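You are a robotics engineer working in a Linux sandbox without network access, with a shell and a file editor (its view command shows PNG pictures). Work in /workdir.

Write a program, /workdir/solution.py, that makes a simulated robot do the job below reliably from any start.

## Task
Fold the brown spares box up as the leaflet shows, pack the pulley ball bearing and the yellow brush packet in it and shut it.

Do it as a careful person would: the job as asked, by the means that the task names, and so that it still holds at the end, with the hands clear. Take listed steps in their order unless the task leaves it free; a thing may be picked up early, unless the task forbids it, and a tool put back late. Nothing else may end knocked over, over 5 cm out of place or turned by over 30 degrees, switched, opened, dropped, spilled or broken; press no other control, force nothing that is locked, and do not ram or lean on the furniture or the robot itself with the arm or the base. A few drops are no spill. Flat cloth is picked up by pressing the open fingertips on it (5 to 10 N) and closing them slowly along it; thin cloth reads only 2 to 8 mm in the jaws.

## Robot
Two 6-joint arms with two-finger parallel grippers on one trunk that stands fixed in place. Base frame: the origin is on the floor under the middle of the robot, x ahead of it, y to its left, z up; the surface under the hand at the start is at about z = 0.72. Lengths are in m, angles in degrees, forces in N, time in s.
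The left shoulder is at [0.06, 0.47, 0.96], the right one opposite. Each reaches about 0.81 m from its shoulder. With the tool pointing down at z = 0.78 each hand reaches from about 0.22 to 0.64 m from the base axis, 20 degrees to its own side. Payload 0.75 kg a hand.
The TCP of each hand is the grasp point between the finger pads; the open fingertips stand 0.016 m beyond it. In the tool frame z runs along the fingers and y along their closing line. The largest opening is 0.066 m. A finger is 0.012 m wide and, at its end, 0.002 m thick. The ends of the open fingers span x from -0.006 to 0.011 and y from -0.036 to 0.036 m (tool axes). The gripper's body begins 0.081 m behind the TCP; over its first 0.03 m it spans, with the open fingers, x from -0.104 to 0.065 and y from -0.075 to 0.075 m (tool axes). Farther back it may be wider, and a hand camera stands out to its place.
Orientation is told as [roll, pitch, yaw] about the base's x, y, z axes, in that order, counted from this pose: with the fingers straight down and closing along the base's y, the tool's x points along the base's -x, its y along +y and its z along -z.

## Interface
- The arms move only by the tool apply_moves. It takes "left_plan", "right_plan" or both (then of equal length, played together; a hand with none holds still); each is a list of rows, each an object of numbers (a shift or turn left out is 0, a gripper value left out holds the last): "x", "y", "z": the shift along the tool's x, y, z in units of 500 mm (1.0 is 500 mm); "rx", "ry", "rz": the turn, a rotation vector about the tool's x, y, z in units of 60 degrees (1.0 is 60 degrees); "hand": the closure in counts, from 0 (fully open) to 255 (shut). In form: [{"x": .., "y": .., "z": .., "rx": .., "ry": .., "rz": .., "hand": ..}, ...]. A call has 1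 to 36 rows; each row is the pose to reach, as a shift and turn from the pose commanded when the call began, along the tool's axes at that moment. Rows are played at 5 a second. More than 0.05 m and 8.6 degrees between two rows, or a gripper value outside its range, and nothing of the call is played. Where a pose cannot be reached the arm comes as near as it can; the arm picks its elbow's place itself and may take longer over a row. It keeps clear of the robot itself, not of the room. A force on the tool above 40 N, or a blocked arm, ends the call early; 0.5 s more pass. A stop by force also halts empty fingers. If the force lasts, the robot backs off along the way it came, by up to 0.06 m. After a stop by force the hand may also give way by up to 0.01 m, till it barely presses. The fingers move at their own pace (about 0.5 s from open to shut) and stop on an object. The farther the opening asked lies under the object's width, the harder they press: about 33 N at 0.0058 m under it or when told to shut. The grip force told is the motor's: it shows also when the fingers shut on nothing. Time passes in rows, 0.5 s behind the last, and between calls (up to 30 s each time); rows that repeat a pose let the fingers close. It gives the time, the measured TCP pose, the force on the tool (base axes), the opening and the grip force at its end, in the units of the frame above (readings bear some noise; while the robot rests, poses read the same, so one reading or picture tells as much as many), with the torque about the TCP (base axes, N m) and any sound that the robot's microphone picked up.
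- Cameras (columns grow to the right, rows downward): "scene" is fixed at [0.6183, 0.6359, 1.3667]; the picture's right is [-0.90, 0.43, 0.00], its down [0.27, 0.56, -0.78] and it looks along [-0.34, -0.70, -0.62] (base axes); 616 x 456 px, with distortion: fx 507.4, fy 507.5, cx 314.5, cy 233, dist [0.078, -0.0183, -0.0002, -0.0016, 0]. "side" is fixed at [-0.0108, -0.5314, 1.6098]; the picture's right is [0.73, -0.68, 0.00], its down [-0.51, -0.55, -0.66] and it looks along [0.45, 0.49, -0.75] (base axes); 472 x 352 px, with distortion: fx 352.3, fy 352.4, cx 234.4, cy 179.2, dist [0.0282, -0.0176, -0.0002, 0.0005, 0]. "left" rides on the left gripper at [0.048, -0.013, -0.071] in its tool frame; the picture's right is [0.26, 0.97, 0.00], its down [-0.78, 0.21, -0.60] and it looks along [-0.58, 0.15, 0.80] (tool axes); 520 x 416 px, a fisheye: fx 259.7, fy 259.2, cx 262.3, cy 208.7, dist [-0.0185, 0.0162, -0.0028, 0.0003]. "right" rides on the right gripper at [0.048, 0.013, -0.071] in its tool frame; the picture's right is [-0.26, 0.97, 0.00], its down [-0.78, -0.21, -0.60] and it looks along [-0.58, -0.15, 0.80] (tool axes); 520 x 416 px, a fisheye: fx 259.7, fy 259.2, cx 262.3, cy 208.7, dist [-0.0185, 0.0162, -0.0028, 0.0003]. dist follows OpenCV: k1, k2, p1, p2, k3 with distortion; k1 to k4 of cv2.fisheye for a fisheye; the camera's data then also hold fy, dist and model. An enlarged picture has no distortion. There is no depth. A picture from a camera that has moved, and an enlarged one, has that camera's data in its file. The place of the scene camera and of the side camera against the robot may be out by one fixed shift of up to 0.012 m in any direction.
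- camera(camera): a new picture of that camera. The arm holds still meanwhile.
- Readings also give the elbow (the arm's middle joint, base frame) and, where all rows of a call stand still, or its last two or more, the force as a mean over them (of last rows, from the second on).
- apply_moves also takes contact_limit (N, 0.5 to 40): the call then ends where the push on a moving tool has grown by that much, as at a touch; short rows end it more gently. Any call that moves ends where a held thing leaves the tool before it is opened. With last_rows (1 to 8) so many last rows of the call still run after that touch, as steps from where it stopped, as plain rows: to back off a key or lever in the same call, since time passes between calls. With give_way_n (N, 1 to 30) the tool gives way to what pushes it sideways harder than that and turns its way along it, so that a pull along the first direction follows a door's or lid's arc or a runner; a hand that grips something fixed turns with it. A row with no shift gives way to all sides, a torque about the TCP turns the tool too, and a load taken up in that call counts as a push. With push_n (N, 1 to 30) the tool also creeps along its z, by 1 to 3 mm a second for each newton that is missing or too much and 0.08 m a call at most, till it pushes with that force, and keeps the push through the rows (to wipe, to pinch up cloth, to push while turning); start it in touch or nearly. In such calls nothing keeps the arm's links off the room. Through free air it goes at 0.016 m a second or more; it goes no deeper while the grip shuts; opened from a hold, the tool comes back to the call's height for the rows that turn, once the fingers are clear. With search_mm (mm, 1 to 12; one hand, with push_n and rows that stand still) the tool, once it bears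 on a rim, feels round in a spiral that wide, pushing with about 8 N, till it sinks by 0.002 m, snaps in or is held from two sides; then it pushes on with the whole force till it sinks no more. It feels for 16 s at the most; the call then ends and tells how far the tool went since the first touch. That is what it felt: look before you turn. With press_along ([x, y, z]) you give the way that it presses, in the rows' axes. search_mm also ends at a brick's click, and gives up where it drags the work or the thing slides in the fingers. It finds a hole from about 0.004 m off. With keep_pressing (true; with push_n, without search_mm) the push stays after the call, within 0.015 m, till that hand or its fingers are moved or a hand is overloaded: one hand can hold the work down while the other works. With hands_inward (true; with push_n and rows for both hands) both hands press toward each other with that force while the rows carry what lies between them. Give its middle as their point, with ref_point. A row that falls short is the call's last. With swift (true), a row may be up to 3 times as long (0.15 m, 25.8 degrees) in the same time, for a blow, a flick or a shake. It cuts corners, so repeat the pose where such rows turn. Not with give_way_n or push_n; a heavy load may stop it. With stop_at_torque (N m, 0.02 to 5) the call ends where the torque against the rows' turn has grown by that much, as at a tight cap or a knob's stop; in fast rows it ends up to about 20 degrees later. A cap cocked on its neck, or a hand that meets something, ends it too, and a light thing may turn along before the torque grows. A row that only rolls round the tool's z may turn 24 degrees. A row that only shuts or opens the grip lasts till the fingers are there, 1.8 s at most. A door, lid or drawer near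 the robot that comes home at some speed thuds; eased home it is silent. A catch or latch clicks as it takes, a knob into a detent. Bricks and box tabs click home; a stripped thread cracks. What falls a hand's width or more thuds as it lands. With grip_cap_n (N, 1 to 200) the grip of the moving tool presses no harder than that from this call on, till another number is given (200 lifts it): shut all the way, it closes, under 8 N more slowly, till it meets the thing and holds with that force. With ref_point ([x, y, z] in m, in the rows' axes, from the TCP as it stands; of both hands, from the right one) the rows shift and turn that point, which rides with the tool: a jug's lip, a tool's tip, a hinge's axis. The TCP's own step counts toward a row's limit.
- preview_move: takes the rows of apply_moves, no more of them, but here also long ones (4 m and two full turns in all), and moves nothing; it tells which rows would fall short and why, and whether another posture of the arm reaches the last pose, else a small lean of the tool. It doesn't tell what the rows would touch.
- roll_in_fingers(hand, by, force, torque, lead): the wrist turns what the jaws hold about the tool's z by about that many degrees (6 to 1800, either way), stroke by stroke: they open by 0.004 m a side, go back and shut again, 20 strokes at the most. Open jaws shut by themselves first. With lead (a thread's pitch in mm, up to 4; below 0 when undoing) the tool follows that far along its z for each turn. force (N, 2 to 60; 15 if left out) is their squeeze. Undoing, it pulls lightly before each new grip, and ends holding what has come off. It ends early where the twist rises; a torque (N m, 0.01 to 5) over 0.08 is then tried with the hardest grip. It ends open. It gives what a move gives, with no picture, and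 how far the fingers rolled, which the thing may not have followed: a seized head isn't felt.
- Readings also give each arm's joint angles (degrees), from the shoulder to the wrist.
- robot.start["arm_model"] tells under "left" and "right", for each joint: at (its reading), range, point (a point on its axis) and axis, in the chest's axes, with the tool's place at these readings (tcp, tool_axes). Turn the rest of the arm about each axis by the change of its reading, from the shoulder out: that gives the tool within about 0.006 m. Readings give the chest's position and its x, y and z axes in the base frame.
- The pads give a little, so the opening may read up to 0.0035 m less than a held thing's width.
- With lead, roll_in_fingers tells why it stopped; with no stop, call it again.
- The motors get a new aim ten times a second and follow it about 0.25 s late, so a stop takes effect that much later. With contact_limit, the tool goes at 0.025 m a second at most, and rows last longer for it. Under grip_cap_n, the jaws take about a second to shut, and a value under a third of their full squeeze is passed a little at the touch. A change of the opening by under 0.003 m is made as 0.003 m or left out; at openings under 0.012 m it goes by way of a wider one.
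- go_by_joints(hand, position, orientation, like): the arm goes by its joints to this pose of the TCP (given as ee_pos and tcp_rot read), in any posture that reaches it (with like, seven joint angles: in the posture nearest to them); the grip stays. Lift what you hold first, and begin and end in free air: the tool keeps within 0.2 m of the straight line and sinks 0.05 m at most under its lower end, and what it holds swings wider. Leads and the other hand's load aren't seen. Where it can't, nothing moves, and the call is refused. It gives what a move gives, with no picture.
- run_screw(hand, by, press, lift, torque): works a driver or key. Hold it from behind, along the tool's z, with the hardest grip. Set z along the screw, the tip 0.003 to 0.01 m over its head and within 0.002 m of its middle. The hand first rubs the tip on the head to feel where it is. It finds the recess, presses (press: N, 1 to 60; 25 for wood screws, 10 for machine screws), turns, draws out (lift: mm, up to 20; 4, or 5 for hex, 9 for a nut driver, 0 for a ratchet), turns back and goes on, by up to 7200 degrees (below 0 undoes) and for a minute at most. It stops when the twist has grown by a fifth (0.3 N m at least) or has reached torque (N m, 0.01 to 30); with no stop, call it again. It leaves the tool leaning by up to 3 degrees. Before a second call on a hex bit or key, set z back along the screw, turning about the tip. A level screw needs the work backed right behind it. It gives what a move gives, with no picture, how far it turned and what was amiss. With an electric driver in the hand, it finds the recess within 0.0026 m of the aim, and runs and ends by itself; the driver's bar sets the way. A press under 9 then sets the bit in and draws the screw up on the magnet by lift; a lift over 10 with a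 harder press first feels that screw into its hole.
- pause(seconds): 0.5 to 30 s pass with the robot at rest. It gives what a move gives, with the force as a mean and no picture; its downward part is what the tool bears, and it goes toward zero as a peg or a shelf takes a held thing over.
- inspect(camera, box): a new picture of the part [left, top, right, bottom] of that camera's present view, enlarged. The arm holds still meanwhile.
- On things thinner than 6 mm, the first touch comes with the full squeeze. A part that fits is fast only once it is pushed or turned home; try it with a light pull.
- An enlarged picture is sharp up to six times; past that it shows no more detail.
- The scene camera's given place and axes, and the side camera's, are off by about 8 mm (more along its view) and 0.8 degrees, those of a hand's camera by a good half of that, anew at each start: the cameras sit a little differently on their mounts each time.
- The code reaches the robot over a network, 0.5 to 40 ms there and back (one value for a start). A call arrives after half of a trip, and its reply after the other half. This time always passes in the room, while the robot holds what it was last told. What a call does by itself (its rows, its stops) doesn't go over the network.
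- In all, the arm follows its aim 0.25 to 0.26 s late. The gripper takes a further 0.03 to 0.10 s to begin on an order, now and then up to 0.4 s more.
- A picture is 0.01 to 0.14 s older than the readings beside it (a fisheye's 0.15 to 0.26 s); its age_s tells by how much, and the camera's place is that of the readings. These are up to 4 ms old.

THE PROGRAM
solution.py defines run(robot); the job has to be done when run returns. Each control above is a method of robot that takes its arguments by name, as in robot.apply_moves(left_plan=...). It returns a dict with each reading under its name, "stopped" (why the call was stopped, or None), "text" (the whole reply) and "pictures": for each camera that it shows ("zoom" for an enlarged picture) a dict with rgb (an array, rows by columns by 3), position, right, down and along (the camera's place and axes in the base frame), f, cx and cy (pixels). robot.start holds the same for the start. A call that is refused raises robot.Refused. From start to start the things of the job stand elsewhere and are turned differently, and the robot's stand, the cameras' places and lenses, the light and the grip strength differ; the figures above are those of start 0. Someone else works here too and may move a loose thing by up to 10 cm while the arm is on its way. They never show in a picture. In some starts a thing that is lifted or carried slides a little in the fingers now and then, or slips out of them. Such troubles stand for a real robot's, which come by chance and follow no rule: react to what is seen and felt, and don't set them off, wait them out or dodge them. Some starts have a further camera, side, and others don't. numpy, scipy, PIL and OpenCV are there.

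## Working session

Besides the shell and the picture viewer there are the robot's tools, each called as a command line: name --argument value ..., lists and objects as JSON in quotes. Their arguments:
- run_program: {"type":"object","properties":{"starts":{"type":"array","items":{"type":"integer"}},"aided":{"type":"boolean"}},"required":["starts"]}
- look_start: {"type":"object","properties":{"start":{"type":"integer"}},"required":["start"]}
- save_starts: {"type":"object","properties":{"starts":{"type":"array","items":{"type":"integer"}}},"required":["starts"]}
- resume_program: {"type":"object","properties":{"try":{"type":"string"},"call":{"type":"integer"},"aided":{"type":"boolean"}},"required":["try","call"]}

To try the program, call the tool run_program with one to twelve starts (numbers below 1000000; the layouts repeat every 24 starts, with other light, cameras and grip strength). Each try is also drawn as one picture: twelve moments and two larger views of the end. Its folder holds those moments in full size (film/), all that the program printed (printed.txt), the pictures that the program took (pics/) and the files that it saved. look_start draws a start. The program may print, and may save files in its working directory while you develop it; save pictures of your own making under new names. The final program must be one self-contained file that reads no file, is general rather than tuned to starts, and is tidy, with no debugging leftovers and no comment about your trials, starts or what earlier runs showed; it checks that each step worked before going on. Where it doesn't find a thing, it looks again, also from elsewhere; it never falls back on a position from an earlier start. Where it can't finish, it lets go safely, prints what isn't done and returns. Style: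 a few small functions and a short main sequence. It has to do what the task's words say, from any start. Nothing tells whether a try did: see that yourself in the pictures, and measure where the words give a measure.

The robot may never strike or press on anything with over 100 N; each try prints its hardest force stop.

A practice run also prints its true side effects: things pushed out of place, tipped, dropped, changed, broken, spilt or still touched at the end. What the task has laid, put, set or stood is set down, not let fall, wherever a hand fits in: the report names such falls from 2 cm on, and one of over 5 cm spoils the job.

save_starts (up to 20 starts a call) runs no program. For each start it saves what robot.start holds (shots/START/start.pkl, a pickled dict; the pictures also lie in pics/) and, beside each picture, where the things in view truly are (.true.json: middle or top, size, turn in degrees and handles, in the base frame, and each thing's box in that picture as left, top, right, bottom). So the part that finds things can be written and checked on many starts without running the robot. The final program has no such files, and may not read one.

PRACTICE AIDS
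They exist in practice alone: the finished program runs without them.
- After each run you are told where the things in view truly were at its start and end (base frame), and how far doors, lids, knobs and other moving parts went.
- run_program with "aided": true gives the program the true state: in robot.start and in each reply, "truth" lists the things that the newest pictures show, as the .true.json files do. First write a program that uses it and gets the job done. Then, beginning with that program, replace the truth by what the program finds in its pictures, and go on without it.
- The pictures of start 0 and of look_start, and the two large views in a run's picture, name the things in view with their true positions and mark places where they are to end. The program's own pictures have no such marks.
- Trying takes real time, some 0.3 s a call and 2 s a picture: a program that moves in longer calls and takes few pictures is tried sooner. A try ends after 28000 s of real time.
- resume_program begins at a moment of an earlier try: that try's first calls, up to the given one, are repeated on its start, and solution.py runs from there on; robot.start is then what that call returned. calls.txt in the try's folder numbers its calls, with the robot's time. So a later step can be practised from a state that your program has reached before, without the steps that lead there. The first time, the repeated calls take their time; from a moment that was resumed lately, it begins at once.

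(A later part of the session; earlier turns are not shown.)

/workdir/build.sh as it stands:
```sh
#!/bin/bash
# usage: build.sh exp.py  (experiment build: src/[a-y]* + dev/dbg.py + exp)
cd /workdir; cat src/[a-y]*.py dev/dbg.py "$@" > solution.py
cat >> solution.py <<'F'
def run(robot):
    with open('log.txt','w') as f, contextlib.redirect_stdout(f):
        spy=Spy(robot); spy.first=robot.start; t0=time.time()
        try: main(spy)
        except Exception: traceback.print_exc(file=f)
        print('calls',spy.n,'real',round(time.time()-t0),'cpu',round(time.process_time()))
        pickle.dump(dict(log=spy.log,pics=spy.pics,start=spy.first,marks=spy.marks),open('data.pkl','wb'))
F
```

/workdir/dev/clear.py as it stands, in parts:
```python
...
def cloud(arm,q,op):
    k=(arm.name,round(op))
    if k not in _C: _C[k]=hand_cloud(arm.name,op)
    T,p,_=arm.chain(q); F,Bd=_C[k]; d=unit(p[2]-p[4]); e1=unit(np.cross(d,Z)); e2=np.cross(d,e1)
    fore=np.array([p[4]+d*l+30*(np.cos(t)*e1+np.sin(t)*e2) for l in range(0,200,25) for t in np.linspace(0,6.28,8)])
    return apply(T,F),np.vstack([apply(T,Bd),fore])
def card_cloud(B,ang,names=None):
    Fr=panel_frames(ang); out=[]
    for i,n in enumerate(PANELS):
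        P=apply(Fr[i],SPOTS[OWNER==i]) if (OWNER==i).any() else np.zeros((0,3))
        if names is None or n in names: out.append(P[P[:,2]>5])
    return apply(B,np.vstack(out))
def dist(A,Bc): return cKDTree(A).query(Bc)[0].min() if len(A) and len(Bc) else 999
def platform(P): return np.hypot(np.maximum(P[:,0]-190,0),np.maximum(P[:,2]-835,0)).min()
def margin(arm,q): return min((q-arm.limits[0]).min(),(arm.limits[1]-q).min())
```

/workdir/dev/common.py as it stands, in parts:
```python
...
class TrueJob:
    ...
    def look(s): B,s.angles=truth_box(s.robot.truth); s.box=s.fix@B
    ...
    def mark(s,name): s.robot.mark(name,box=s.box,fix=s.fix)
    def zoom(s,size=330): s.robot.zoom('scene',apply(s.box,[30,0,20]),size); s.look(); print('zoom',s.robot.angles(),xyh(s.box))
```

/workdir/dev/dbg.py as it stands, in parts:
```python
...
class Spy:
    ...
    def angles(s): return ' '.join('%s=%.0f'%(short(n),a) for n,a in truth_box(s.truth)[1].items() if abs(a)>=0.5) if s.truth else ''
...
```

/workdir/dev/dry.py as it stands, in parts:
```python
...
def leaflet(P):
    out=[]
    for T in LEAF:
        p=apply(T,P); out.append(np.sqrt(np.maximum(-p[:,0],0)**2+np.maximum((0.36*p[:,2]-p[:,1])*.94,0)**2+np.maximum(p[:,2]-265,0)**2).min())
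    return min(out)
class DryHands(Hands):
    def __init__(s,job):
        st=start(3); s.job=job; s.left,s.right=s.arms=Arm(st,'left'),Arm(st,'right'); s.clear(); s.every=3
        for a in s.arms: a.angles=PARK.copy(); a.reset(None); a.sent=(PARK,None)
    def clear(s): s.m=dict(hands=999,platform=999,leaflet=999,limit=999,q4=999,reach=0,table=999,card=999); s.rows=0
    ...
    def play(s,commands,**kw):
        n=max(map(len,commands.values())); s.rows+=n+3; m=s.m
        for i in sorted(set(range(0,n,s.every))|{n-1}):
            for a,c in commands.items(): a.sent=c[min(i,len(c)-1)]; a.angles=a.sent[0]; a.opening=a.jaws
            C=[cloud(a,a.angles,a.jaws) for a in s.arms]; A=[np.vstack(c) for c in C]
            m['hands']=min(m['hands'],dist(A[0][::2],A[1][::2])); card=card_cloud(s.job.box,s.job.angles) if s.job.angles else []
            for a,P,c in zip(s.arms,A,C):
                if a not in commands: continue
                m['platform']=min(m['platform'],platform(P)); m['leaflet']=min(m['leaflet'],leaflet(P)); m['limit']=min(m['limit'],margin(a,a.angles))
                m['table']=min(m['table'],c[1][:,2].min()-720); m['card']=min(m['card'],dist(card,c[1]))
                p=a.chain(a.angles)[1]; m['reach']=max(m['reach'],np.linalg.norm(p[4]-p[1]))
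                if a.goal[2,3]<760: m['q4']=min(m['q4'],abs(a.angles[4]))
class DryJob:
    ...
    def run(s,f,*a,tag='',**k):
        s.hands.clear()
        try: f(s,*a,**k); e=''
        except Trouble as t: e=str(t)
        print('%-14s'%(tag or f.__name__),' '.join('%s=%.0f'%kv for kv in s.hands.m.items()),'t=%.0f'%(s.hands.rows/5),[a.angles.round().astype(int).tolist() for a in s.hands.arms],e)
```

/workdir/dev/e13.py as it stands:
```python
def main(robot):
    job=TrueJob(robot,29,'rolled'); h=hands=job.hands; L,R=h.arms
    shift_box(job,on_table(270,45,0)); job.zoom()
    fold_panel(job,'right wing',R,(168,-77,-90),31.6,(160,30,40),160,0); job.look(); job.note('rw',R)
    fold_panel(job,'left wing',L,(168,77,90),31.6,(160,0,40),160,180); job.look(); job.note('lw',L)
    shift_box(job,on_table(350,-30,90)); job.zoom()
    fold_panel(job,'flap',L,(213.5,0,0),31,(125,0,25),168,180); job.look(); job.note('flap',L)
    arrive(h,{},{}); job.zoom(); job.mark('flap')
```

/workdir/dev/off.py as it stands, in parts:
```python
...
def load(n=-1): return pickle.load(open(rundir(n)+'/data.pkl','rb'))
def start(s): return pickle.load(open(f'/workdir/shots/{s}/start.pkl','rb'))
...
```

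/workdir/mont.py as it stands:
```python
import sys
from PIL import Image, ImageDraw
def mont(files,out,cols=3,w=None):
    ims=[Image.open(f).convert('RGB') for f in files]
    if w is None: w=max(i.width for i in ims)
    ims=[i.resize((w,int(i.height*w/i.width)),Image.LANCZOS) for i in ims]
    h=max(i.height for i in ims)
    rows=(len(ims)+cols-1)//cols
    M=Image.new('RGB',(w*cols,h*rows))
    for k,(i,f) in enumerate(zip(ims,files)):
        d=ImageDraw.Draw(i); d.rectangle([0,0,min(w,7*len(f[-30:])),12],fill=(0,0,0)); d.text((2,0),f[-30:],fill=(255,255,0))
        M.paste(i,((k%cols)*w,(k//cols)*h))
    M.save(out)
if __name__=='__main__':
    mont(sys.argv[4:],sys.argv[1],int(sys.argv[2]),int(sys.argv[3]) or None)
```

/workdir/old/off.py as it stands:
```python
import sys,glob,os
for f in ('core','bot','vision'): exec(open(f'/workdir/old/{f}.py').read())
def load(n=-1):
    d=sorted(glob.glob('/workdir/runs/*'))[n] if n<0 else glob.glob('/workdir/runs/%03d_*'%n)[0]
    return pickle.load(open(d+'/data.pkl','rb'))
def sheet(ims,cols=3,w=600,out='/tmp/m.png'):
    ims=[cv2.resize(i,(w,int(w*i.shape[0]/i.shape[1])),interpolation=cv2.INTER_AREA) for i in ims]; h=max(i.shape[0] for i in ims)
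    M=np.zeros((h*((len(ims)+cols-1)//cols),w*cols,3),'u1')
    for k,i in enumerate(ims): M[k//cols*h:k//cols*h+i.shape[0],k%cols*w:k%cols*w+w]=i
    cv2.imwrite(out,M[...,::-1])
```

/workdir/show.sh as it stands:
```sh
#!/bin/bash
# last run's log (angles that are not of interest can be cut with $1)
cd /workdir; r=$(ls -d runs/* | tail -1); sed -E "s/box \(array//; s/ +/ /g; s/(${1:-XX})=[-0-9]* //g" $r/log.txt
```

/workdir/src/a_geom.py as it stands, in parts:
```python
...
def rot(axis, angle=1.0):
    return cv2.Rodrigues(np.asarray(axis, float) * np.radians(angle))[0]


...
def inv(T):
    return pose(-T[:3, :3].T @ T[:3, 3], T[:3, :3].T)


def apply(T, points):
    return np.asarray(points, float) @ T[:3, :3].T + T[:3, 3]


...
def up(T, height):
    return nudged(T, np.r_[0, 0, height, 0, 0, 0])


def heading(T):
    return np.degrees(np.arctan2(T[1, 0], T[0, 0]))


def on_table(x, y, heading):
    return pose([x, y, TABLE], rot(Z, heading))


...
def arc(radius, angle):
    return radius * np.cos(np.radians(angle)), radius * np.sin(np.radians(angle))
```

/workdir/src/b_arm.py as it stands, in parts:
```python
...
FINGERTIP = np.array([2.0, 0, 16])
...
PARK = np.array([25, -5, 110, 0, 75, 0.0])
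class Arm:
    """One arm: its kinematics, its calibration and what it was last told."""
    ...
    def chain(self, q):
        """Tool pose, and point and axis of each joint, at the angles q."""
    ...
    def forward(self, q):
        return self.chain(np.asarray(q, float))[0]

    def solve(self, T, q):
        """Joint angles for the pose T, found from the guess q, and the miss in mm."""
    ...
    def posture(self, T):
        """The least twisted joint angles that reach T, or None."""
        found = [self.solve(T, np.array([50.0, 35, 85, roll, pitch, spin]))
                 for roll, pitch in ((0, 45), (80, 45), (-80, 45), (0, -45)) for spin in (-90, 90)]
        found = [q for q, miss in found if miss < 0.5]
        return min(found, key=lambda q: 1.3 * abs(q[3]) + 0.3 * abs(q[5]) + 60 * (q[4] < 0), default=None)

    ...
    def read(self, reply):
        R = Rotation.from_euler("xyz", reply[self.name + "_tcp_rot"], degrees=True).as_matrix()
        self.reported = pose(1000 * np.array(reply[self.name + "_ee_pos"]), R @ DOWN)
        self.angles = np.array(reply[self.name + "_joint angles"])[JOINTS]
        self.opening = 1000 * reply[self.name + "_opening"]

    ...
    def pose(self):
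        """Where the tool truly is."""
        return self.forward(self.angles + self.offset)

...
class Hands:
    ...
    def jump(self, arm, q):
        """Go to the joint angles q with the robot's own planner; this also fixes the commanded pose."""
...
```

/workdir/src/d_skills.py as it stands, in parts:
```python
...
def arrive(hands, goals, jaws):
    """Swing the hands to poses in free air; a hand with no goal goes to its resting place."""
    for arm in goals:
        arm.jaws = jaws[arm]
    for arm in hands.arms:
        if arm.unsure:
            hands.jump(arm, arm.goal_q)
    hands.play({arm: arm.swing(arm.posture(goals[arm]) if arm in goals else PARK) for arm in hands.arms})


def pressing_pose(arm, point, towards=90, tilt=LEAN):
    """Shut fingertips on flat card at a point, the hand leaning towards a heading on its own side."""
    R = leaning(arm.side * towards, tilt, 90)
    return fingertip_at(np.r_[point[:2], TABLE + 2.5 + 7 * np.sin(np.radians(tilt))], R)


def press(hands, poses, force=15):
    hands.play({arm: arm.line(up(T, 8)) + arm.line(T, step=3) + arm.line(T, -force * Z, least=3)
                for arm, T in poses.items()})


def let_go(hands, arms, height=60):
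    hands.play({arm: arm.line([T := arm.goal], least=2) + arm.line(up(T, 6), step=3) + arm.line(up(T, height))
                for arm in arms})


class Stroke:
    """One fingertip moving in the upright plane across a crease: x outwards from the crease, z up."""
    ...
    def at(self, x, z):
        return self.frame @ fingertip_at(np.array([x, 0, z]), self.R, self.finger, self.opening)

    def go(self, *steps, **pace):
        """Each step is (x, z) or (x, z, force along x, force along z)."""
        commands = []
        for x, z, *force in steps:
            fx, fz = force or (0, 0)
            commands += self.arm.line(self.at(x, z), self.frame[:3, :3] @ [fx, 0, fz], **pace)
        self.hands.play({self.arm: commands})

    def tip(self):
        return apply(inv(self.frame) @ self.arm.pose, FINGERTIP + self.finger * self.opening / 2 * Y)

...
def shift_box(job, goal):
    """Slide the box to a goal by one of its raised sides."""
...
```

```bash
cd /workdir; python3 - <<'F'
exec(open('dev/off.py').read())
d=load(30)
for i,l in enumerate(d['log']):
    if 'right_opening' in l: print(i+214,l['call'],l['clock'],l['left_ee_pos'],l['left_tcp_rot'],l['left_opening'],l['left_gripper_force'],l['left_force'],l['left_moment'],l['stopped'])
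d=load(21)
for i,l in enumerate(d['log'][:8]):
    if 'right_opening' in l: print(l['call'],[(l[n+'_opening'],l[n+'_gripper_force']) for n in('left','right')])
F
grep pinch runs/02[01]*/log.txt | cut -c1-90; python3 mont.py /tmp/m.png 3 500 runs/030_start3/film/0[2-9]*.png runs/030_start3/film/1*.png >/dev/null; ls runs/030_start3/film
```

```text
214 start 467.2 [0.3525, 0.3302, 0.994] [-2.4, -1.7, -23.4] 0.0 25.9 [0.6, -1.0, -6.7] [-0.16, -0.2, 0.05] None
215 go_by_joints 470.0 [0.353, 0.3306, 0.9873] [-1.7, -0.4, -23.5] 0.0 25.6 [2.0, -0.7, 4.7] [-0.02, 0.13, -0.03] None
216 go_by_joints 470.8 [0.3528, 0.3306, 0.9867] [-1.7, -0.3, -23.6] 0.0 25.5 [1.1, -0.7, 5.1] [0.0, 0.25, 0.02] None
217 apply_moves 475.2 [0.4237, 0.0257, 0.8108] [1.4, 1.5, 93.1] 0.0 26.0 [-13.2, 15.6, 1.0] [0.18, 0.15, -0.02] None
218 apply_moves 476.7 [0.4253, 0.0239, 0.7629] [1.2, 1.8, 93.8] 0.0 26.4 [0.5, -0.4, 6.0] [0.24, 0.07, 0.01] None
219 apply_moves 478.0 [0.4251, 0.0239, 0.7622] [1.2, 1.7, 93.8] 0.0 25.8 [-0.9, -0.2, 4.7] [0.25, 0.07, -0.02] None
220 apply_moves 483.5 [0.2712, -0.0399, 0.7569] [-1.2, 1.5, 1.8] 0.0 26.0 [8.2, -18.8, -6.0] [0.15, 0.16, 0.05] None
221 apply_moves 485.1 [0.2711, -0.0397, 0.7573] [-1.2, 1.5, 1.3] 0.03 0.2 [5.8, -14.3, -6.0] [-0.04, -0.14, 0.0] None
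222 apply_moves 486.6 [0.2707, -0.0391, 0.8079] [-0.9, 1.7, 1.2] 0.03 0.1 [1.0, -2.4, -7.0] [-0.25, 0.01, -0.01] None
start [(0.0361, 0.0), (0.0503, 0.1)]
apply_moves [(0.0361, 0.1), (0.0503, 0.0)]
apply_moves [(0.0361, 0.1), (0.0503, 0.0)]
apply_moves [(0.0017, 33.1), (0.0503, 0.0)]
apply_moves [(0.0017, 32.6), (0.0503, 0.0)]
apply_moves [(0.0298, 0.0), (0.0503, 0.1)]
apply_moves [(0.0298, 0.1), (0.0503, 0.2)]
runs/020_start3/log.txt:#98 pinch 2.1 l err [-1.6  0.9 -2.4] F [-1.  2.  2.] op 2.1 LS=90 
runs/021_start3/log.txt:#105 pinch 1.7 l err [ 0.8  0.3 -0.1] F [ 0. -0.  5.] op 1.7 LS=90
runs/021_start3/log.txt:#113 pinch 1.7 l err [ 1.4 -0.9 -0.2] F [1. 1. 5.] op 1.7 rim=0 LS
runs/021_start3/log.txt:#125 pinch 1.9 r err [-1.5 -0.9 -1.7] F [ 1. -1.  7.] op 1.9 rim=1
runs/021_start3/log.txt:#136 pinch 1.7 r err [-1. -2. -1.] F [-9. 10.  4.] op 1.7 rim=1 LS
runs/021_start3/log.txt:#144 pinch 1.7 l err [-1.9 -2.  -1.1] F [-5. -6.  3.] op 1.7 rim=1
runs/021_start3/log.txt:#156 pinch 1.7 r err [-0.4  0.5  0.2] F [-1.  1.  5.] op 1.7 rim=1
00_426s.png
01_426s.png
02_450s.png
03_450s.png
04_450s.png
05_450s.png
06_475s.png
07_475s.png
08_475s.png
09_475s.png
10_487s.png
11_487s.png
```

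```bash
cd /workdir; python3 - <<'F'
s=open('src/d_skills.py').read()
s=s.replace('''    for arm in goals:
        arm.jaws = jaws[arm]
    for arm in hands.arms:
        if arm.unsure:
            hands.jump(arm, arm.goal_q)
''','''    for arm in hands.arms:
        if arm.unsure:
            hands.jump(arm, arm.goal_q)
        arm.jaws = jaws.get(arm, arm.jaws)
''')
open('src/d_skills.py','w').write(s)
F
./build.sh dev/common.py dev/e13.py
```

```text
(no output)
```

resume_program --try "029_start3" --call 214 --aided true

```text
start 3: the program ran to its end; ended at 505 s after 17 calls; force stops 0; side effects: spares box lid is still touched; picture: runs/031_start3/film.png
truly, at the start (base frame, m): brown spares box middle [0.324, -0.033, 0.721], turned -92.0 degrees; pulley ball bearing middle [0.393, 0.183, 0.731], turned 169.0 degrees; brown spares box inside top [0.325, -0.033, 0.723], turned -92.0 degrees; yellow brush packet middle [0.416, -0.233, 0.731], turned -55.0 degrees; brown spares box right back ear middle [0.401, -0.136, 0.721], turned to 0.0 degrees (shut 90.0, open 0.0); brown spares box right side middle [0.32, -0.134, 0.721], turned to 0.0 degrees (shut 90.0, open 0.0); brown spares box right lid wing middle [0.48, -0.129, 0.721], turned to 0.0 degrees (shut 90.0, open 0.0); brown spares box left side middle [0.327, 0.068, 0.721], turned to 0.0 degrees (shut 90.0, open 0.0); brown spares box right front ear middle [0.238, -0.131, 0.721], turned to -0.0 degrees (shut 90.0, open 0.0); brown spares box left back ear middle [0.407, 0.065, 0.721], turned to 0.0 degrees (shut 90.0, open 0.0); brown spares box back wall middle [0.405, -0.035, 0.721], turned to -0.0 degrees (shut 90.0, open 0.0); brown spares box left front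 ear middle [0.244, 0.071, 0.721], turned to -0.0 degrees (shut 90.0, open 0.0); brown spares box lid middle [0.481, -0.038, 0.721], turned to -0.0 degrees (shut 90.0, open 0.0); brown spares box left lid wing middle [0.486, 0.053, 0.721], turned to 0.0 degrees (shut 90.0, open 0.0); brown spares box front wall middle [0.242, -0.03, 0.721], turned to -0.0 degrees (shut 90.0, open 0.0); brown spares box wall top middle [0.219, -0.03, 0.721], turned to -0.0 degrees (shut 90.0, open 0.0)
truly, at the end (base frame, m): brown spares box middle [0.276, 0.043, 0.722], turned -90.0 degrees; pulley ball bearing middle [0.325, 0.38, 0.731], turned 169.0 degrees; brown spares box inside top [0.278, 0.043, 0.723], turned -90.0 degrees; yellow brush packet middle [0.323, -0.381, 0.731], turned -54.0 degrees; brown spares box lid middle [0.433, 0.044, 0.721], turned to 0.1 degrees (shut 90.0, open 0.0); brown spares box right lid wing middle [0.437, -0.047, 0.721], turned to 0.0 degrees (shut 90.0, open 0.0); brown spares box left lid wing middle [0.435, 0.135, 0.721], turned to 0.2 degrees (shut 90.0, open 0.0); brown spares box lid flap middle [0.505, 0.044, 0.721], turned to 0.1 degrees (shut 90.0, open 0.0); brown spares box back wall middle [0.357, 0.044, 0.721], turned to -0.1 degrees (shut 90.0, open 0.0); brown spares box left back ear middle [0.335, 0.103, 0.741], turned to 87.3 degrees (shut 90.0, open 0.0); brown spares box right back ear middle [0.335, -0.016, 0.741], turned to 90.3 degrees (shut 90.0, open 0.0); brown spares box left side middle [0.276, 0.125, 0.741], turned to 88.4 degrees (shut 90.0, open 0.0); brown spares box right side middle [0.277, -0.038, 0.741], turned to 89.8 degrees (shut 90.0, open 0.0); brown spares box inner wall middle [0.221, 0.043, 0.743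], turned to 98.8 degrees (shut 90.0, open 0.0); brown spares box left front ear middle [0.217, 0.101, 0.742], turned to 89.5 degrees (shut 90.0, open 0.0); brown spares box wall top middle [0.218, 0.043, 0.761], turned to 80.0 degrees (shut 90.0, open 0.0)
truly, parts that move: brown spares box right back ear turns from 90 (shut) to 0 (open) degrees: 0 at the start, 0 to 90.3 on the way, 90.3 at the end; brown spares box right side turns from 90 (shut) to 0 (open) degrees: 0 at the start, 0 to 89.9 on the way, 89.8 at the end; brown spares box right lid wing turns from 90 (shut) to 0 (open) degrees: 0 at the start, 0 to 0.1 on the way, 0 at the end; brown spares box left side turns from 90 (shut) to 0 (open) degrees: 0 at the start, 0 to 88.4 on the way, 88.4 at the end; brown spares box right front ear turns from 90 (shut) to 0 (open) degrees: -0 at the start, -0 to 89.5 on the way, 89.5 at the end; brown spares box left back ear turns from 90 (shut) to 0 (open) degrees: 0 at the start, 0 to 87.3 on the way, 87.3 at the end; brown spares box back wall turns from 90 (shut) to 0 (open) degrees: -0 at the start, -0.1 to 0.1 on the way, -0.1 at the end; brown spares box left front ear turns from 90 (shut) to 0 (open) degrees: -0 at the start, -0 to 89.5 on the way, 89.5 at the end
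```

```bash
cd /workdir; ./show.sh 'LBE|RBE|LFE|RFE|front|rim|inner'
```

```text
#219 pinch 1.9 l err [-1.8 1.2 1.1] F [-5. -5. 6.] op 1.9 LS=88 RS=89 ([346., 23., 92.]), 0)
zoom LS=88 RS=90 [271.3 42.7 0.2]
 rubbed [ -5.2 -23.8 23.5] [14.8 28.9]
#231 rubbed r err [ 0.3 -1.6 -2.9] F [13. 11. -5.] op 50.5 LS=88 RS=90 ([276., 43., 0.]), 0)
Traceback (most recent call last):
 File "solution.py", line 779, in run
 try: main(spy)
 ~~~~^^^^^
 File "solution.py", line 771, in main
 fold_panel(job,'right wing',R,(168,-77,-90),31.6,(160,30,40),160,0); job.look(); job.note('rw',R)
 ~~~~~~~~~~^^^^^^^^^^^^^^^^^^^^^^^^^^^^^^^^^^^^^^^^^^^^^^^^^^^^^^^^^
 File "solution.py", line 599, in fold_panel
 stroke.go((width + 10, 20))
 ~~~~~~~~~^^^^^^^^^^^^^^^^^^
 File "solution.py", line 558, in go
 commands += self.arm.line(self.at(x, z), self.frame[:3, :3] @ [fx, 0, fz], **pace)
 ~~~~~~~~~~~~~^^^^^^^^^^^^^^^^^^^^^^^^^^^^^^^^^^^^^^^^^^^^^^^^^^^^^^^^^
 File "solution.py", line 214, in line
 raise Trouble(f"the {self.name} arm cannot reach {target[:3, 3].round()}")
<run_path>.Trouble: the right arm cannot reach [438. -66. 768.]
calls 231 real 50 cpu 3
```

```bash
cd /workdir; cat >> dev/off.py <<'F'
def trace(run,first,calls,name,frame,off=(0,0,0),cal=21):
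    """tip positions (tool point off) in a frame for calls of a resumed run"""
    d=load(run); a=Arm.__new__(Arm); a.__dict__.update([x for x in pickle.loads(list(load(cal)['marks'].values())[-1])['arms'] if x['name']==name][0])
    for c in calls:
        l=d['log'][c-first]
        if name+'_opening' in l:
            a.read(l); G=a.forward(l['plan'][name][0]+a.offset); print(c,apply(inv(frame)@a.pose,FINGERTIP+off).round(1),apply(inv(frame)@G,FINGERTIP+off).round(1),(frame[:3,:3].T@l[name+'_force']).round(),a.angles.round())
F
python3 - <<'F'
exec(open('dev/off.py').read())
trace(31,214,range(224,232),'right',on_table(271.3,42.7,0.2)@pose([168,-77,0],rot(Z,-90)),(0,25,0))
F
```

```text
224 [50.3 -0.1 72.2] [51.6  0.  70. ] [ 7. -7.  4.] [  42.   43.   74.   17.   53. -147.]
225 [49.1  1.2 71.8] [51.6  0.  70. ] [  9. -10.   2.] [  42.   43.   73.   17.   53. -147.]
226 [37.3  0.7 10.1] [36.6  0.  10. ] [ 8. -9.  4.] [  43.   51.   70.   18.   48. -147.]
227 [36.7  0.9  1.4] [36.6  0.  -0. ] [ 10. -10.   6.] [  43.   52.   70.   18.   47. -148.]
228 [29.9 -1.6  1.9] [31.6  0.   0. ] [ 24. -13.   8.] [  44.   53.   69.   18.   48. -146.]
229 [ -5.2 -23.8  23.5] [14.8  0.  28.9] [ 11. -10.   4.] [  48.   53.   64.   17.   52. -143.]
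230 [22.1  0.7 37.1] [20.4  0.  39.5] [-12.  12.  -7.] [  44.   50.   66.   16.   53. -144.]
231 [47.2  0.4 28.8] [45.6  0.  31.6] [-11.  13.  -5.] [  42.   48.   72.   18.   50. -148.]
```

```bash
cd /workdir; cat > dev/e14.py <<'F'
def main(robot):
    job=TrueJob(robot,29,'rolled'); h=hands=job.hands; L,R=h.arms
    shift_box(job,on_table(270,45,0)); job.zoom(); job.mark('s3')
    w=31.6
    for name,W,H,sg,spin in(('right wing',R,L,-1,180),('left wing',L,R,1,180)):
        frame=job.box@pose([168,77*sg,0],rot(Z,90*sg)); held=pressing_pose(H,apply(job.box,[160,-20*sg,0]))
        arrive(h,{H:up(held,60),W:Stroke(h,W,frame,spin,15).at(w+20,70)},{H:0,W:50}); press(h,{H:held})
        for tilt in (5,15,30):
          for down,push in ((0,8),(4,8),(4,12)):
            s=Stroke(h,W,frame,spin,tilt); out=[]
            def say(): job.look(); out.append('%s %.0f'%(s.tip().round(1),job.angles[name]))
            s.go((w+5,10)); s.go((w+5,0),(w+5,0,0,-down),step=3,least=2); say()
            s.go((w,0,-push,-down/2),least=6); say(); z0=s.tip()[2] if down else 0
            s.go((w,z0+1,-push,1),(w,z0+2,-push,1),(w,z0+3,-push,1)); say()
            s.go((w-.3,z0+4.5,-push,1),(w-.6,z0+6,-push,1)); say()
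            s.go((w+3,12),least=3); print(name,tilt,down,push,*out)
        s.go((w+20,70)); let_go(h,[H])
F
./build.sh dev/common.py dev/e14.py
```

```text
(no output)
```

resume_program --try "029_start3" --call 214 --aided true

```text
start 3: the program ran to its end; ended at 620 s after 106 calls; force stops 0; side effects: spares box lid is still touched; picture: runs/032_start3/film.png
truly, at the start (base frame, m): brown spares box middle [0.324, -0.033, 0.721], turned -92.0 degrees; pulley ball bearing middle [0.393, 0.183, 0.731], turned 169.0 degrees; brown spares box inside top [0.325, -0.033, 0.723], turned -92.0 degrees; yellow brush packet middle [0.416, -0.233, 0.731], turned -55.0 degrees; brown spares box right back ear middle [0.401, -0.136, 0.721], turned to 0.0 degrees (shut 90.0, open 0.0); brown spares box right side middle [0.32, -0.134, 0.721], turned to 0.0 degrees (shut 90.0, open 0.0); brown spares box right lid wing middle [0.48, -0.129, 0.721], turned to 0.0 degrees (shut 90.0, open 0.0); brown spares box left side middle [0.327, 0.068, 0.721], turned to 0.0 degrees (shut 90.0, open 0.0); brown spares box right front ear middle [0.238, -0.131, 0.721], turned to -0.0 degrees (shut 90.0, open 0.0); brown spares box left back ear middle [0.407, 0.065, 0.721], turned to 0.0 degrees (shut 90.0, open 0.0); brown spares box back wall middle [0.405, -0.035, 0.721], turned to -0.0 degrees (shut 90.0, open 0.0); brown spares box left front ear middle [0.244, 0.071, 0.721], turned to -0.0 degrees (shut 90.0, open 0.0); brown spares box lid middle [0.481, -0.038, 0.721], turned to -0.0 degrees (shut 90.0, open 0.0); brown spares box left lid wing middle [0.486, 0.053, 0.721], turned to 0.0 degrees (shut 90.0, open 0.0); brown spares box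 front wall middle [0.242, -0.03, 0.721], turned to -0.0 degrees (shut 90.0, open 0.0); brown spares box wall top middle [0.219, -0.03, 0.721], turned to -0.0 degrees (shut 90.0, open 0.0)
truly, at the end (base frame, m): brown spares box middle [0.279, 0.043, 0.722], turned -90.0 degrees; pulley ball bearing middle [0.325, 0.38, 0.731], turned 169.0 degrees; brown spares box inside top [0.28, 0.043, 0.723], turned -90.0 degrees; yellow brush packet middle [0.323, -0.381, 0.731], turned -54.0 degrees; brown spares box left lid wing middle [0.438, 0.134, 0.721], turned to 0.1 degrees (shut 90.0, open 0.0); brown spares box lid middle [0.436, 0.043, 0.721], turned to 0.1 degrees (shut 90.0, open 0.0); brown spares box right lid wing middle [0.438, -0.048, 0.722], turned to 0.8 degrees (shut 90.0, open 0.0); brown spares box lid flap middle [0.507, 0.043, 0.721], turned to 0.2 degrees (shut 90.0, open 0.0); brown spares box back wall middle [0.36, 0.043, 0.721], turned to -0.1 degrees (shut 90.0, open 0.0); brown spares box right back ear middle [0.337, -0.016, 0.741], turned to 90.2 degrees (shut 90.0, open 0.0); brown spares box left back ear middle [0.338, 0.103, 0.742], turned to 87.2 degrees (shut 90.0, open 0.0); brown spares box left side middle [0.279, 0.125, 0.741], turned to 88.3 degrees (shut 90.0, open 0.0); brown spares box right side middle [0.278, -0.039, 0.741], turned to 89.7 degrees (shut 90.0, open 0.0); brown spares box inner wall middle [0.224, 0.043, 0.742], turned to 98.7 degrees (shut 90.0, open 0.0); brown spares box right front ear middle [0.22, -0.014, 0.741], turned to 89.5 degrees (shut 90.0, open 0.0); brown spares box wall top middle [0.22, 0.043, 0.761], turned to 80.1 degrees (shut 90.0, open 0.0)
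truly, parts that move: brown spares box right back ear turns from 90 (shut) to 0 (open) degrees: 0 at the start, 0 to 90.3 on the way, 90.2 at the end; brown spares box right side turns from 90 (shut) to 0 (open) degrees: 0 at the start, 0 to 89.8 on the way, 89.7 at the end; brown spares box right lid wing turns from 90 (shut) to 0 (open) degrees: 0 at the start, 0 to 7.8 on the way, 0.8 at the end; brown spares box left side turns from 90 (shut) to 0 (open) degrees: 0 at the start, 0 to 88.4 on the way, 88.3 at the end; brown spares box right front ear turns from 90 (shut) to 0 (open) degrees: -0 at the start, -0 to 89.5 on the way, 89.5 at the end; brown spares box left back ear turns from 90 (shut) to 0 (open) degrees: 0 at the start, 0 to 87.3 on the way, 87.2 at the end; brown spares box back wall turns from 90 (shut) to 0 (open) degrees: -0 at the start, -0.1 to 0.1 on the way, -0.1 at the end; brown spares box left front ear turns from 90 (shut) to 0 (open) degrees: -0 at the start, -0 to 89.5 on the way, 89.5 at the end
```

```bash
cd /workdir; ./show.sh 'LBE|RBE|LFE|RFE|front|rim|inner'
```

```text
#219 pinch 1.9 l err [-1.2 0.8 0.6] F [-5. -4. 5.] op 1.9 LS=88 RS=89 ([346., 23., 92.]), 0)
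zoom LS=88 RS=90 [271.3 41.7 0.2]
MARK s3 call 223
right wing 5 0 8 [35.8 1.2 1.4] 0 [31.3 -0.3 1.6] 0 [31.4 -0.3 2.1] 2 [30.9 0.1 3.5] 4
right wing 5 4 8 [38.1 -0.5 1. ] 1 [31. -2.7 1.2] 1 [31. -2.2 2.7] 4 [30.5 -2.7 4.6] 8
right wing 5 4 12 [37.5 -0.1 0.9] 1 [30.2 -3.2 0.7] 1 [29. -2.1 3.6] 4 [29. -1.7 5. ] 7
right wing 15 0 8 [37.6 0.5 1. ] 0 [29.1 -2.6 2.2] -0 [29.1 -2.6 2.2] 0 [29.3 -2.4 4.4] 3
right wing 15 4 8 [37.2 0.4 1.6] 1 [29.8 -2.6 1.8] 1 [28.9 -3.2 2.3] 1 [29.5 -3.2 3.5] 4
right wing 15 4 12 [38.1 -1.2 0.6] 1 [28.9 -2.5 1.8] 0 [29.1 -2.8 2.2] 2 [28.6 -2.2 5.3] 6
right wing 30 0 8 [37.4 0.4 1.7] 0 [29.8 -1.3 2.1] 0 [29.5 -0.8 3.4] 1 [29.2 -1.8 3.3] 2
right wing 30 4 8 [36.5 1.7 1.8] 1 [29.6 0.6 2.3] 1 [29.7 0.9 3.9] 4 [29.2 0.6 5.6] 7
right wing 30 4 12 [35.6 1.8 2.3] 1 [29.1 -0.4 2.9] 0 [29.1 -2.3 3. ] 1 [28.7 -1.9 4.9] 4
left wing 5 0 8 [34.6 -2.8 1.5] 0 [29.2 1.8 0.4] 0 [29.4 1.7 1.3] 1 [29.4 1.9 2.6] 4
left wing 5 4 8 [37.6 1.4 -0.6] 1 [29.2 2.2 -0.4] 0 [29.6 2.3 0.5] 2 [29.1 2.8 3.1] 6
left wing 5 4 12 [37.4 -1.5 -0.6] 0 [28.5 1. -0. ] 0 [28.1 1.4 0.8] 2 [28. 1.1 2.6] 6
left wing 15 0 8 [38.6 -0.1 -0.3] 0 [28.7 2.6 0.8] 0 [28.6 3. 0.8] 0 [28.5 3. 2.8] 4
left wing 15 4 8 [37.4 2.1 -0.5] 1 [29.1 3.3 -0.1] 1 [28.4 2.8 0.3] 1 [28.5 3.3 2.4] 4
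left wing 15 4 12 [36.8 1.3 -0.6] 0 [28.3 2.7 -0. ] 0 [27.9 2.2 1.6] 2 [28. 2.5 2.8] 5
Traceback (most recent call last):
 File "solution.py", line 788, in run
 try: main(spy)
 ~~~~^^^^^
 File "solution.py", line 779, in main
 s.go((w+5,10)); s.go((w+5,0),(w+5,0,0,-down),step=3,least=2); say()
 ~~~~^^^^^^^^^^
 File "solution.py", line 558, in go
 commands += self.arm.line(self.at(x, z), self.frame[:3, :3] @ [fx, 0, fz], **pace)
 ~~~~~~~~~~~~~^^^^^^^^^^^^^^^^^^^^^^^^^^^^^^^^^^^^^^^^^^^^^^^^^^^^^^^^^
 File "solution.py", line 214, in line
 raise Trouble(f"the {self.name} arm cannot reach {target[:3, 3].round()}")
<run_path>.Trouble: the left arm cannot reach [439. 144. 756.]
calls 320 real 215 cpu 5
```

```bash
cd /workdir; cat > /tmp/dry1.py <<'F'
exec(open('dev/dry.py').read())
Stroke.tip=lambda s: np.zeros(3)
j=DryJob(271,42,0); L,R=j.hands.arms
print(L.limits)
for W,sg in((R,-1),(L,1)):
  for spin in(0,180):
    frame=j.box@pose([168,77*sg,0],rot(Z,90*sg))
    q=W.posture(Stroke(j.hands,W,frame,spin,15).at(52,70))
    out=[]
    for tilt in(5,15,25,40):
        q,m=W.solve(Stroke(j.hands,W,frame,spin,tilt).at(36,0),q); out+=[q.round().astype(int).tolist(),round(m)]
    print(W.name,spin,*out)
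F
python3 /tmp/dry1.py
```

```text
[[-175. -104.    2. -175. -105. -175.]
 [ 175.   70.  178.  175.  126.  175.]]
right 0 [47, 57, 59, 4, 60, -135] 0 [44, 52, 70, 14, 48, -145] 0 [41, 49, 79, 30, 39, -161] 0 [37, 48, 89, 64, 35, -175] 70
right 180 [47, 58, 58, 4, 61, 45] 0 [44, 53, 69, 14, 48, 35] 0 [41, 50, 78, 30, 39, 19] 0 [36, 48, 88, 63, 36, -14] 0
left 0 [40, 47, 80, 5, 49, 37] 0 [37, 44, 88, 19, 41, 23] 0 [33, 42, 94, 37, 36, 4] 0 [27, 43, 100, 68, 38, -29] 0
left 180 [40, 47, 81, 5, 49, -143] 0 [37, 43, 89, 19, 40, -157] 0 [33, 42, 95, 38, 35, -175] 6 [27, 42, 101, 69, 38, -175] 123
```

```bash
cd /workdir; python3 - <<'F'
s=open('dev/dry.py').read()
s=s.replace("m['leaflet']=min(m['leaflet'],leaflet(P));","lf=leaflet(P); s.where=(a.name[0],round(s.rows/5),a.forward(a.angles)[:3,3].round().tolist()) if lf<m['leaflet'] else s.where; m['leaflet']=min(m['leaflet'],lf);")
s=s.replace("s.clear(); s.every=3","s.clear(); s.every=3; s.where=0; s.clicks=0").replace("a.sent=(PARK,None)","a.sent=(PARK,None); a.unsure=False")
s=s.replace("'t=%.0f'%(s.hands.rows/5),[a.angles.round().astype(int).tolist() for a in s.hands.arms],e)","'t=%.0f'%(s.hands.rows/5),s.hands.where if s.hands.m['leaflet']<30 else '',e)")
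s+='''Stroke.tip=lambda s: apply(inv(s.frame)@s.arm.goal,FINGERTIP+s.finger*s.opening/2*Y)
BOX={'left side':88,'right side':88,'left front ear':90,'right front ear':90,'left back ear':90,'right back ear':90,'front':90,'rim':80,'inner':100}
def J(c,A=BOX,**k):
    j=DryJob(*c,dict(A,**{a.replace('_',' '):b for a,b in k.items()})); return j,*j.hands.arms
'''
open('dev/dry.py','w').write(s)
F
cat > /tmp/dry1.py <<'F'
exec(open('dev/dry.py').read())
for c in((265,45,0),(265,45,-10),(265,20,10)):
    j,L,R=J(c); j.run(fold_panel,'right wing',R,(168,-77,-90),31.6,(160,30,40),160,180,tag='rw')
    j.angles['right wing']=95; j.run(fold_panel,'left wing',L,(168,77,90),31.6,(160,0,40),160,0,tag='lw')
for c in((350,-30,90),(330,-40,80),(320,-30,70)):
  for sp in(0,180):
    j,L,R=J(c); j.run(fold_panel,'flap',L,(213.5,0,0),31,(125,0,25),168,sp,tag='flap%d'%sp)
F
python3 /tmp/dry1.py | grep -v rubbed
```

```text
rw             hands=52 platform=160 leaflet=0 limit=17 q4=34 reach=542 table=18 card=47 t=39 ('r', 37, [435.0, -75.0, 818.0]) 
lw             hands=25 platform=159 leaflet=0 limit=13 q4=34 reach=528 table=18 card=34 t=38 ('r', 4, [435.0, -67.0, 817.0]) 
rw             hands=52 platform=148 leaflet=0 limit=22 q4=25 reach=506 table=18 card=33 t=39 ('r', 19, [414.0, -91.0, 769.0]) 
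lw             hands=25 platform=156 leaflet=0 limit=16 q4=33 reach=516 table=18 card=33 t=39 ('r', 4, [414.0, -94.0, 817.0]) 
rw             hands=52 platform=152 leaflet=0 limit=13 q4=34 reach=560 table=18 card=62 t=39 ('r', 19, [451.0, -59.0, 768.0]) 
lw             hands=25 platform=146 leaflet=9 limit=13 q4=27 reach=528 table=18 card=30 t=38 ('r', 4, [448.0, -43.0, 812.0]) 
flap0          hands=26 platform=85 leaflet=32 limit=10 q4=26 reach=555 table=48 card=25 t=39  
flap180        hands=31 platform=36 leaflet=32 limit=7 q4=26 reach=555 table=60 card=25 t=19  the left arm cannot reach [348. 216. 768.]
flap0          hands=22 platform=87 leaflet=31 limit=12 q4=33 reach=546 table=48 card=24 t=39  
flap180        hands=28 platform=59 leaflet=31 limit=0 q4=32 reach=546 table=60 card=24 t=19  the left arm cannot reach [371. 202. 768.]
flap0          hands=19 platform=98 leaflet=30 limit=10 q4=40 reach=556 table=48 card=20 t=39 ('r', 5, [417.0, -124.0, 920.0]) 
flap180        hands=25 platform=92 leaflet=30 limit=10 q4=39 reach=556 table=48 card=20 t=42 ('r', 8, [417.0, -124.0, 920.0]) 
```

```bash
cd /workdir; cat > dev/scan.py <<'F'
exec(open('/workdir/dev/dry.py').read())
import itertools
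st=start(3); L,R=Arm(st,'left'),Arm(st,'right')
def run_path(arm,poses,op):
    q=arm.posture(poses[0]); out=[]
    if q is None: return None
    for T in poses:
        q,m=arm.solve(T,q)
        if m>1: return None
        p=arm.chain(q)[1]; c=cloud(arm,q,op); P=np.vstack(c)
        out.append((P,c[1],dict(leaf=leaflet(P[::2]),plat=platform(P),lim=2*margin(arm,q),q4=2*(abs(q[4])-8),reach=600-np.linalg.norm(p[4]-p[1]))))
    return out
def worst(out): return {k:min(o[2][k] for o in out) for k in out[0][2]}
def fold_options(B,ang,W,crease,w,holds,end=160,lean=40,steep=10,tilts=(25,32,40),heads=(-25,0,25)):
    H=L if W is R else R; frame=B@pose([*crease[:2],0],rot(Z,crease[2])); card=card_cloud(B,ang); res=[]; ws=[]
    for spin in(0,180):
        a,b=Stroke(None,W,frame,spin,steep),Stroke(None,W,frame,spin,lean)
        o=run_path(W,[a.at(w+20,70),a.at(w,0),a.at(*arc(w,60)),b.at(w+10,20),b.at(w-9,6),b.at(0,w-9),b.at(*arc(w-9,end)),b.at(w+20,70)],50)
        if o: ws.append((spin,o))
    if not ws: return []
    for hold,tilt,dh in itertools.product(holds,tilts,heads):
        tw=(heading(frame)+180+dh+180)%360-180; T=pressing_pose(H,apply(B,[*hold,0]),tw*H.side,tilt); h=run_path(H,[up(T,60),T],0)
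        if not h: continue
        hm=worst(h); hm['card']=1.5*dist(card,h[1][1])
        for spin,o in ws:
            m={k:min(v,worst(o).get(k,999)) for k,v in hm.items()}; tree=cKDTree(h[1][0][::2]); m['hands']=min(tree.query(x[0][::3])[0].min() for x in o[1:-1])
            res.append((min(m.values()),spin,hold,tilt,dh,{k:round(v) for k,v in m.items()}))
    return sorted(res,key=lambda r:-r[0])
F
cat > /tmp/s1.py <<'F'
exec(open('/workdir/dev/scan.py').read())
for c in itertools.product((270,300),(50,90,130),(-40,-25,-10,5)):
    B=on_table(*c); r=fold_options(B,BOX,R,(168,-77,-90),31.6,[(160,25)],heads=(0,),tilts=(30,40)); l=fold_options(B,dict(BOX,**{'right wing':95}),L,(168,77,90),31.6,[(160,-10)],heads=(-20,0,20),tilts=(30,40))
    if r and l and min(r[0][0],l[0][0])>10: print(c,r[0][1:],'\n    ',l[0][1:])
F
time python3 /tmp/s1.py
```

```text
(270, 50, 5) (180, (160, 25), 30, 0, {'leaf': 15, 'plat': 155, 'lim': 17, 'q4': 43, 'reach': 21, 'card': 73, 'hands': 36}) 
     (0, (160, -10), 40, -20, {'leaf': 91, 'plat': 142, 'lim': 29, 'q4': 26, 'reach': 83, 'card': 40, 'hands': 32})
(270, 130, -10) (180, (160, 25), 30, 0, {'leaf': 48, 'plat': 153, 'lim': 10, 'q4': 33, 'reach': 11, 'card': 73, 'hands': 36}) 
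     (0, (160, -10), 40, 0, {'leaf': 85, 'plat': 145, 'lim': 18, 'q4': 39, 'reach': 51, 'card': 55, 'hands': 32})
real	0m21.563s
user	0m20.407s
sys	0m0.105s
```

```bash
cd /workdir; sed -i 's/end=160,lean=40,steep=10/end=160,lean=40,op=50,steep=10/; s/Stroke(None,W,frame,spin,lean)/Stroke(None,W,frame,spin,lean,op)/; s/b.at(w+20,70)\],50)/b.at(w+20,70)],[50]*3+[op]*5)/; s/    for T in poses:/    for T,op in zip(poses,np.broadcast_to(op,len(poses))):/' dev/scan.py
cat > /tmp/s1.py <<'F'
exec(open('/workdir/dev/scan.py').read())
for lean,op in((28,0),(25,50),(15,50)):
  for c in itertools.product((275,),(50,90),(-15,0)):
    B=on_table(*c); k=dict(lean=lean,op=op,tilts=(30,40)); r=fold_options(B,BOX,R,(168,-77,-90),31.6,[(160,40)],heads=(0,),**k); l=fold_options(B,dict(BOX,**{'right wing':95}),L,(168,77,90),31.6,[(160,-20)],heads=(-20,0),**k)
    if r and l and min(r[0][0],l[0][0])>10: print(lean,op,c,r[0][1:],'\n    ',l[0][1:])
F
time python3 /tmp/s1.py | tr -d "'{}"
```

```text
28 0 (275, 50, -15) (0, (160, 40), 30, 0, leaf: 31, plat: 76, lim: 16, q4: 27, reach: 81, card: 81, hands: 49) 
     (0, (160, -20), 30, 0, leaf: 39, plat: 140, lim: 32, q4: 34, reach: 56, card: 71, hands: 31)
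28 0 (275, 50, 0) (0, (160, 40), 30, 0, leaf: 23, plat: 129, lim: 11, q4: 52, reach: 37, card: 81, hands: 49) 
     (0, (160, -20), 30, -20, leaf: 75, plat: 146, lim: 32, q4: 39, reach: 77, card: 58, hands: 33)
28 0 (275, 90, -15) (0, (160, 40), 30, 0, leaf: 62, plat: 76, lim: 36, q4: 29, reach: 58, card: 81, hands: 49) 
     (0, (160, -20), 30, 0, leaf: 53, plat: 140, lim: 33, q4: 41, reach: 80, card: 71, hands: 31)
25 50 (275, 50, -15) (0, (160, 40), 30, 0, leaf: 49, plat: 85, lim: 33, q4: 37, reach: 81, card: 81, hands: 43) 
     (0, (160, -20), 30, 0, leaf: 42, plat: 140, lim: 32, q4: 34, reach: 56, card: 71, hands: 26)
25 50 (275, 50, 0) (0, (160, 40), 30, 0, leaf: 45, plat: 129, lim: 26, q4: 52, reach: 37, card: 81, hands: 43) 
     (0, (160, -20), 30, -20, leaf: 71, plat: 146, lim: 32, q4: 39, reach: 77, card: 58, hands: 27)
25 50 (275, 90, -15) (0, (160, 40), 30, 0, leaf: 80, plat: 85, lim: 36, q4: 42, reach: 58, card: 81, hands: 43) 
     (0, (160, -20), 30, 0, leaf: 53, plat: 140, lim: 33, q4: 41, reach: 80, card: 71, hands: 26)
15 50 (275, 50, -15) (0, (160, 40), 40, 0, leaf: 61, plat: 91, lim: 31, q4: 60, reach: 72, card: 79, hands: 37) 
     (0, (160, -20), 40, 0, leaf: 42, plat: 136, lim: 27, q4: 23, reach: 47, card: 63, hands: 18)
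15 50 (275, 50, 0) (0, (160, 40), 30, 0, leaf: 61, plat: 129, lim: 14, q4: 52, reach: 23, card: 81, hands: 19) 
     (180, (160, -20), 40, 0, leaf: 46, plat: 129, lim: 27, q4: 53, reach: 76, card: 63, hands: 19)
15 50 (275, 90, -15) (0, (160, 40), 40, 0, leaf: 95, plat: 91, lim: 24, q4: 68, reach: 42, card: 79, hands: 37) 
     (0, (160, -20), 40, 0, leaf: 53, plat: 136, lim: 36, q4: 23, reach: 74, card: 63, hands: 18)
real	0m9.939s
user	0m9.205s
sys	0m0.163s
```

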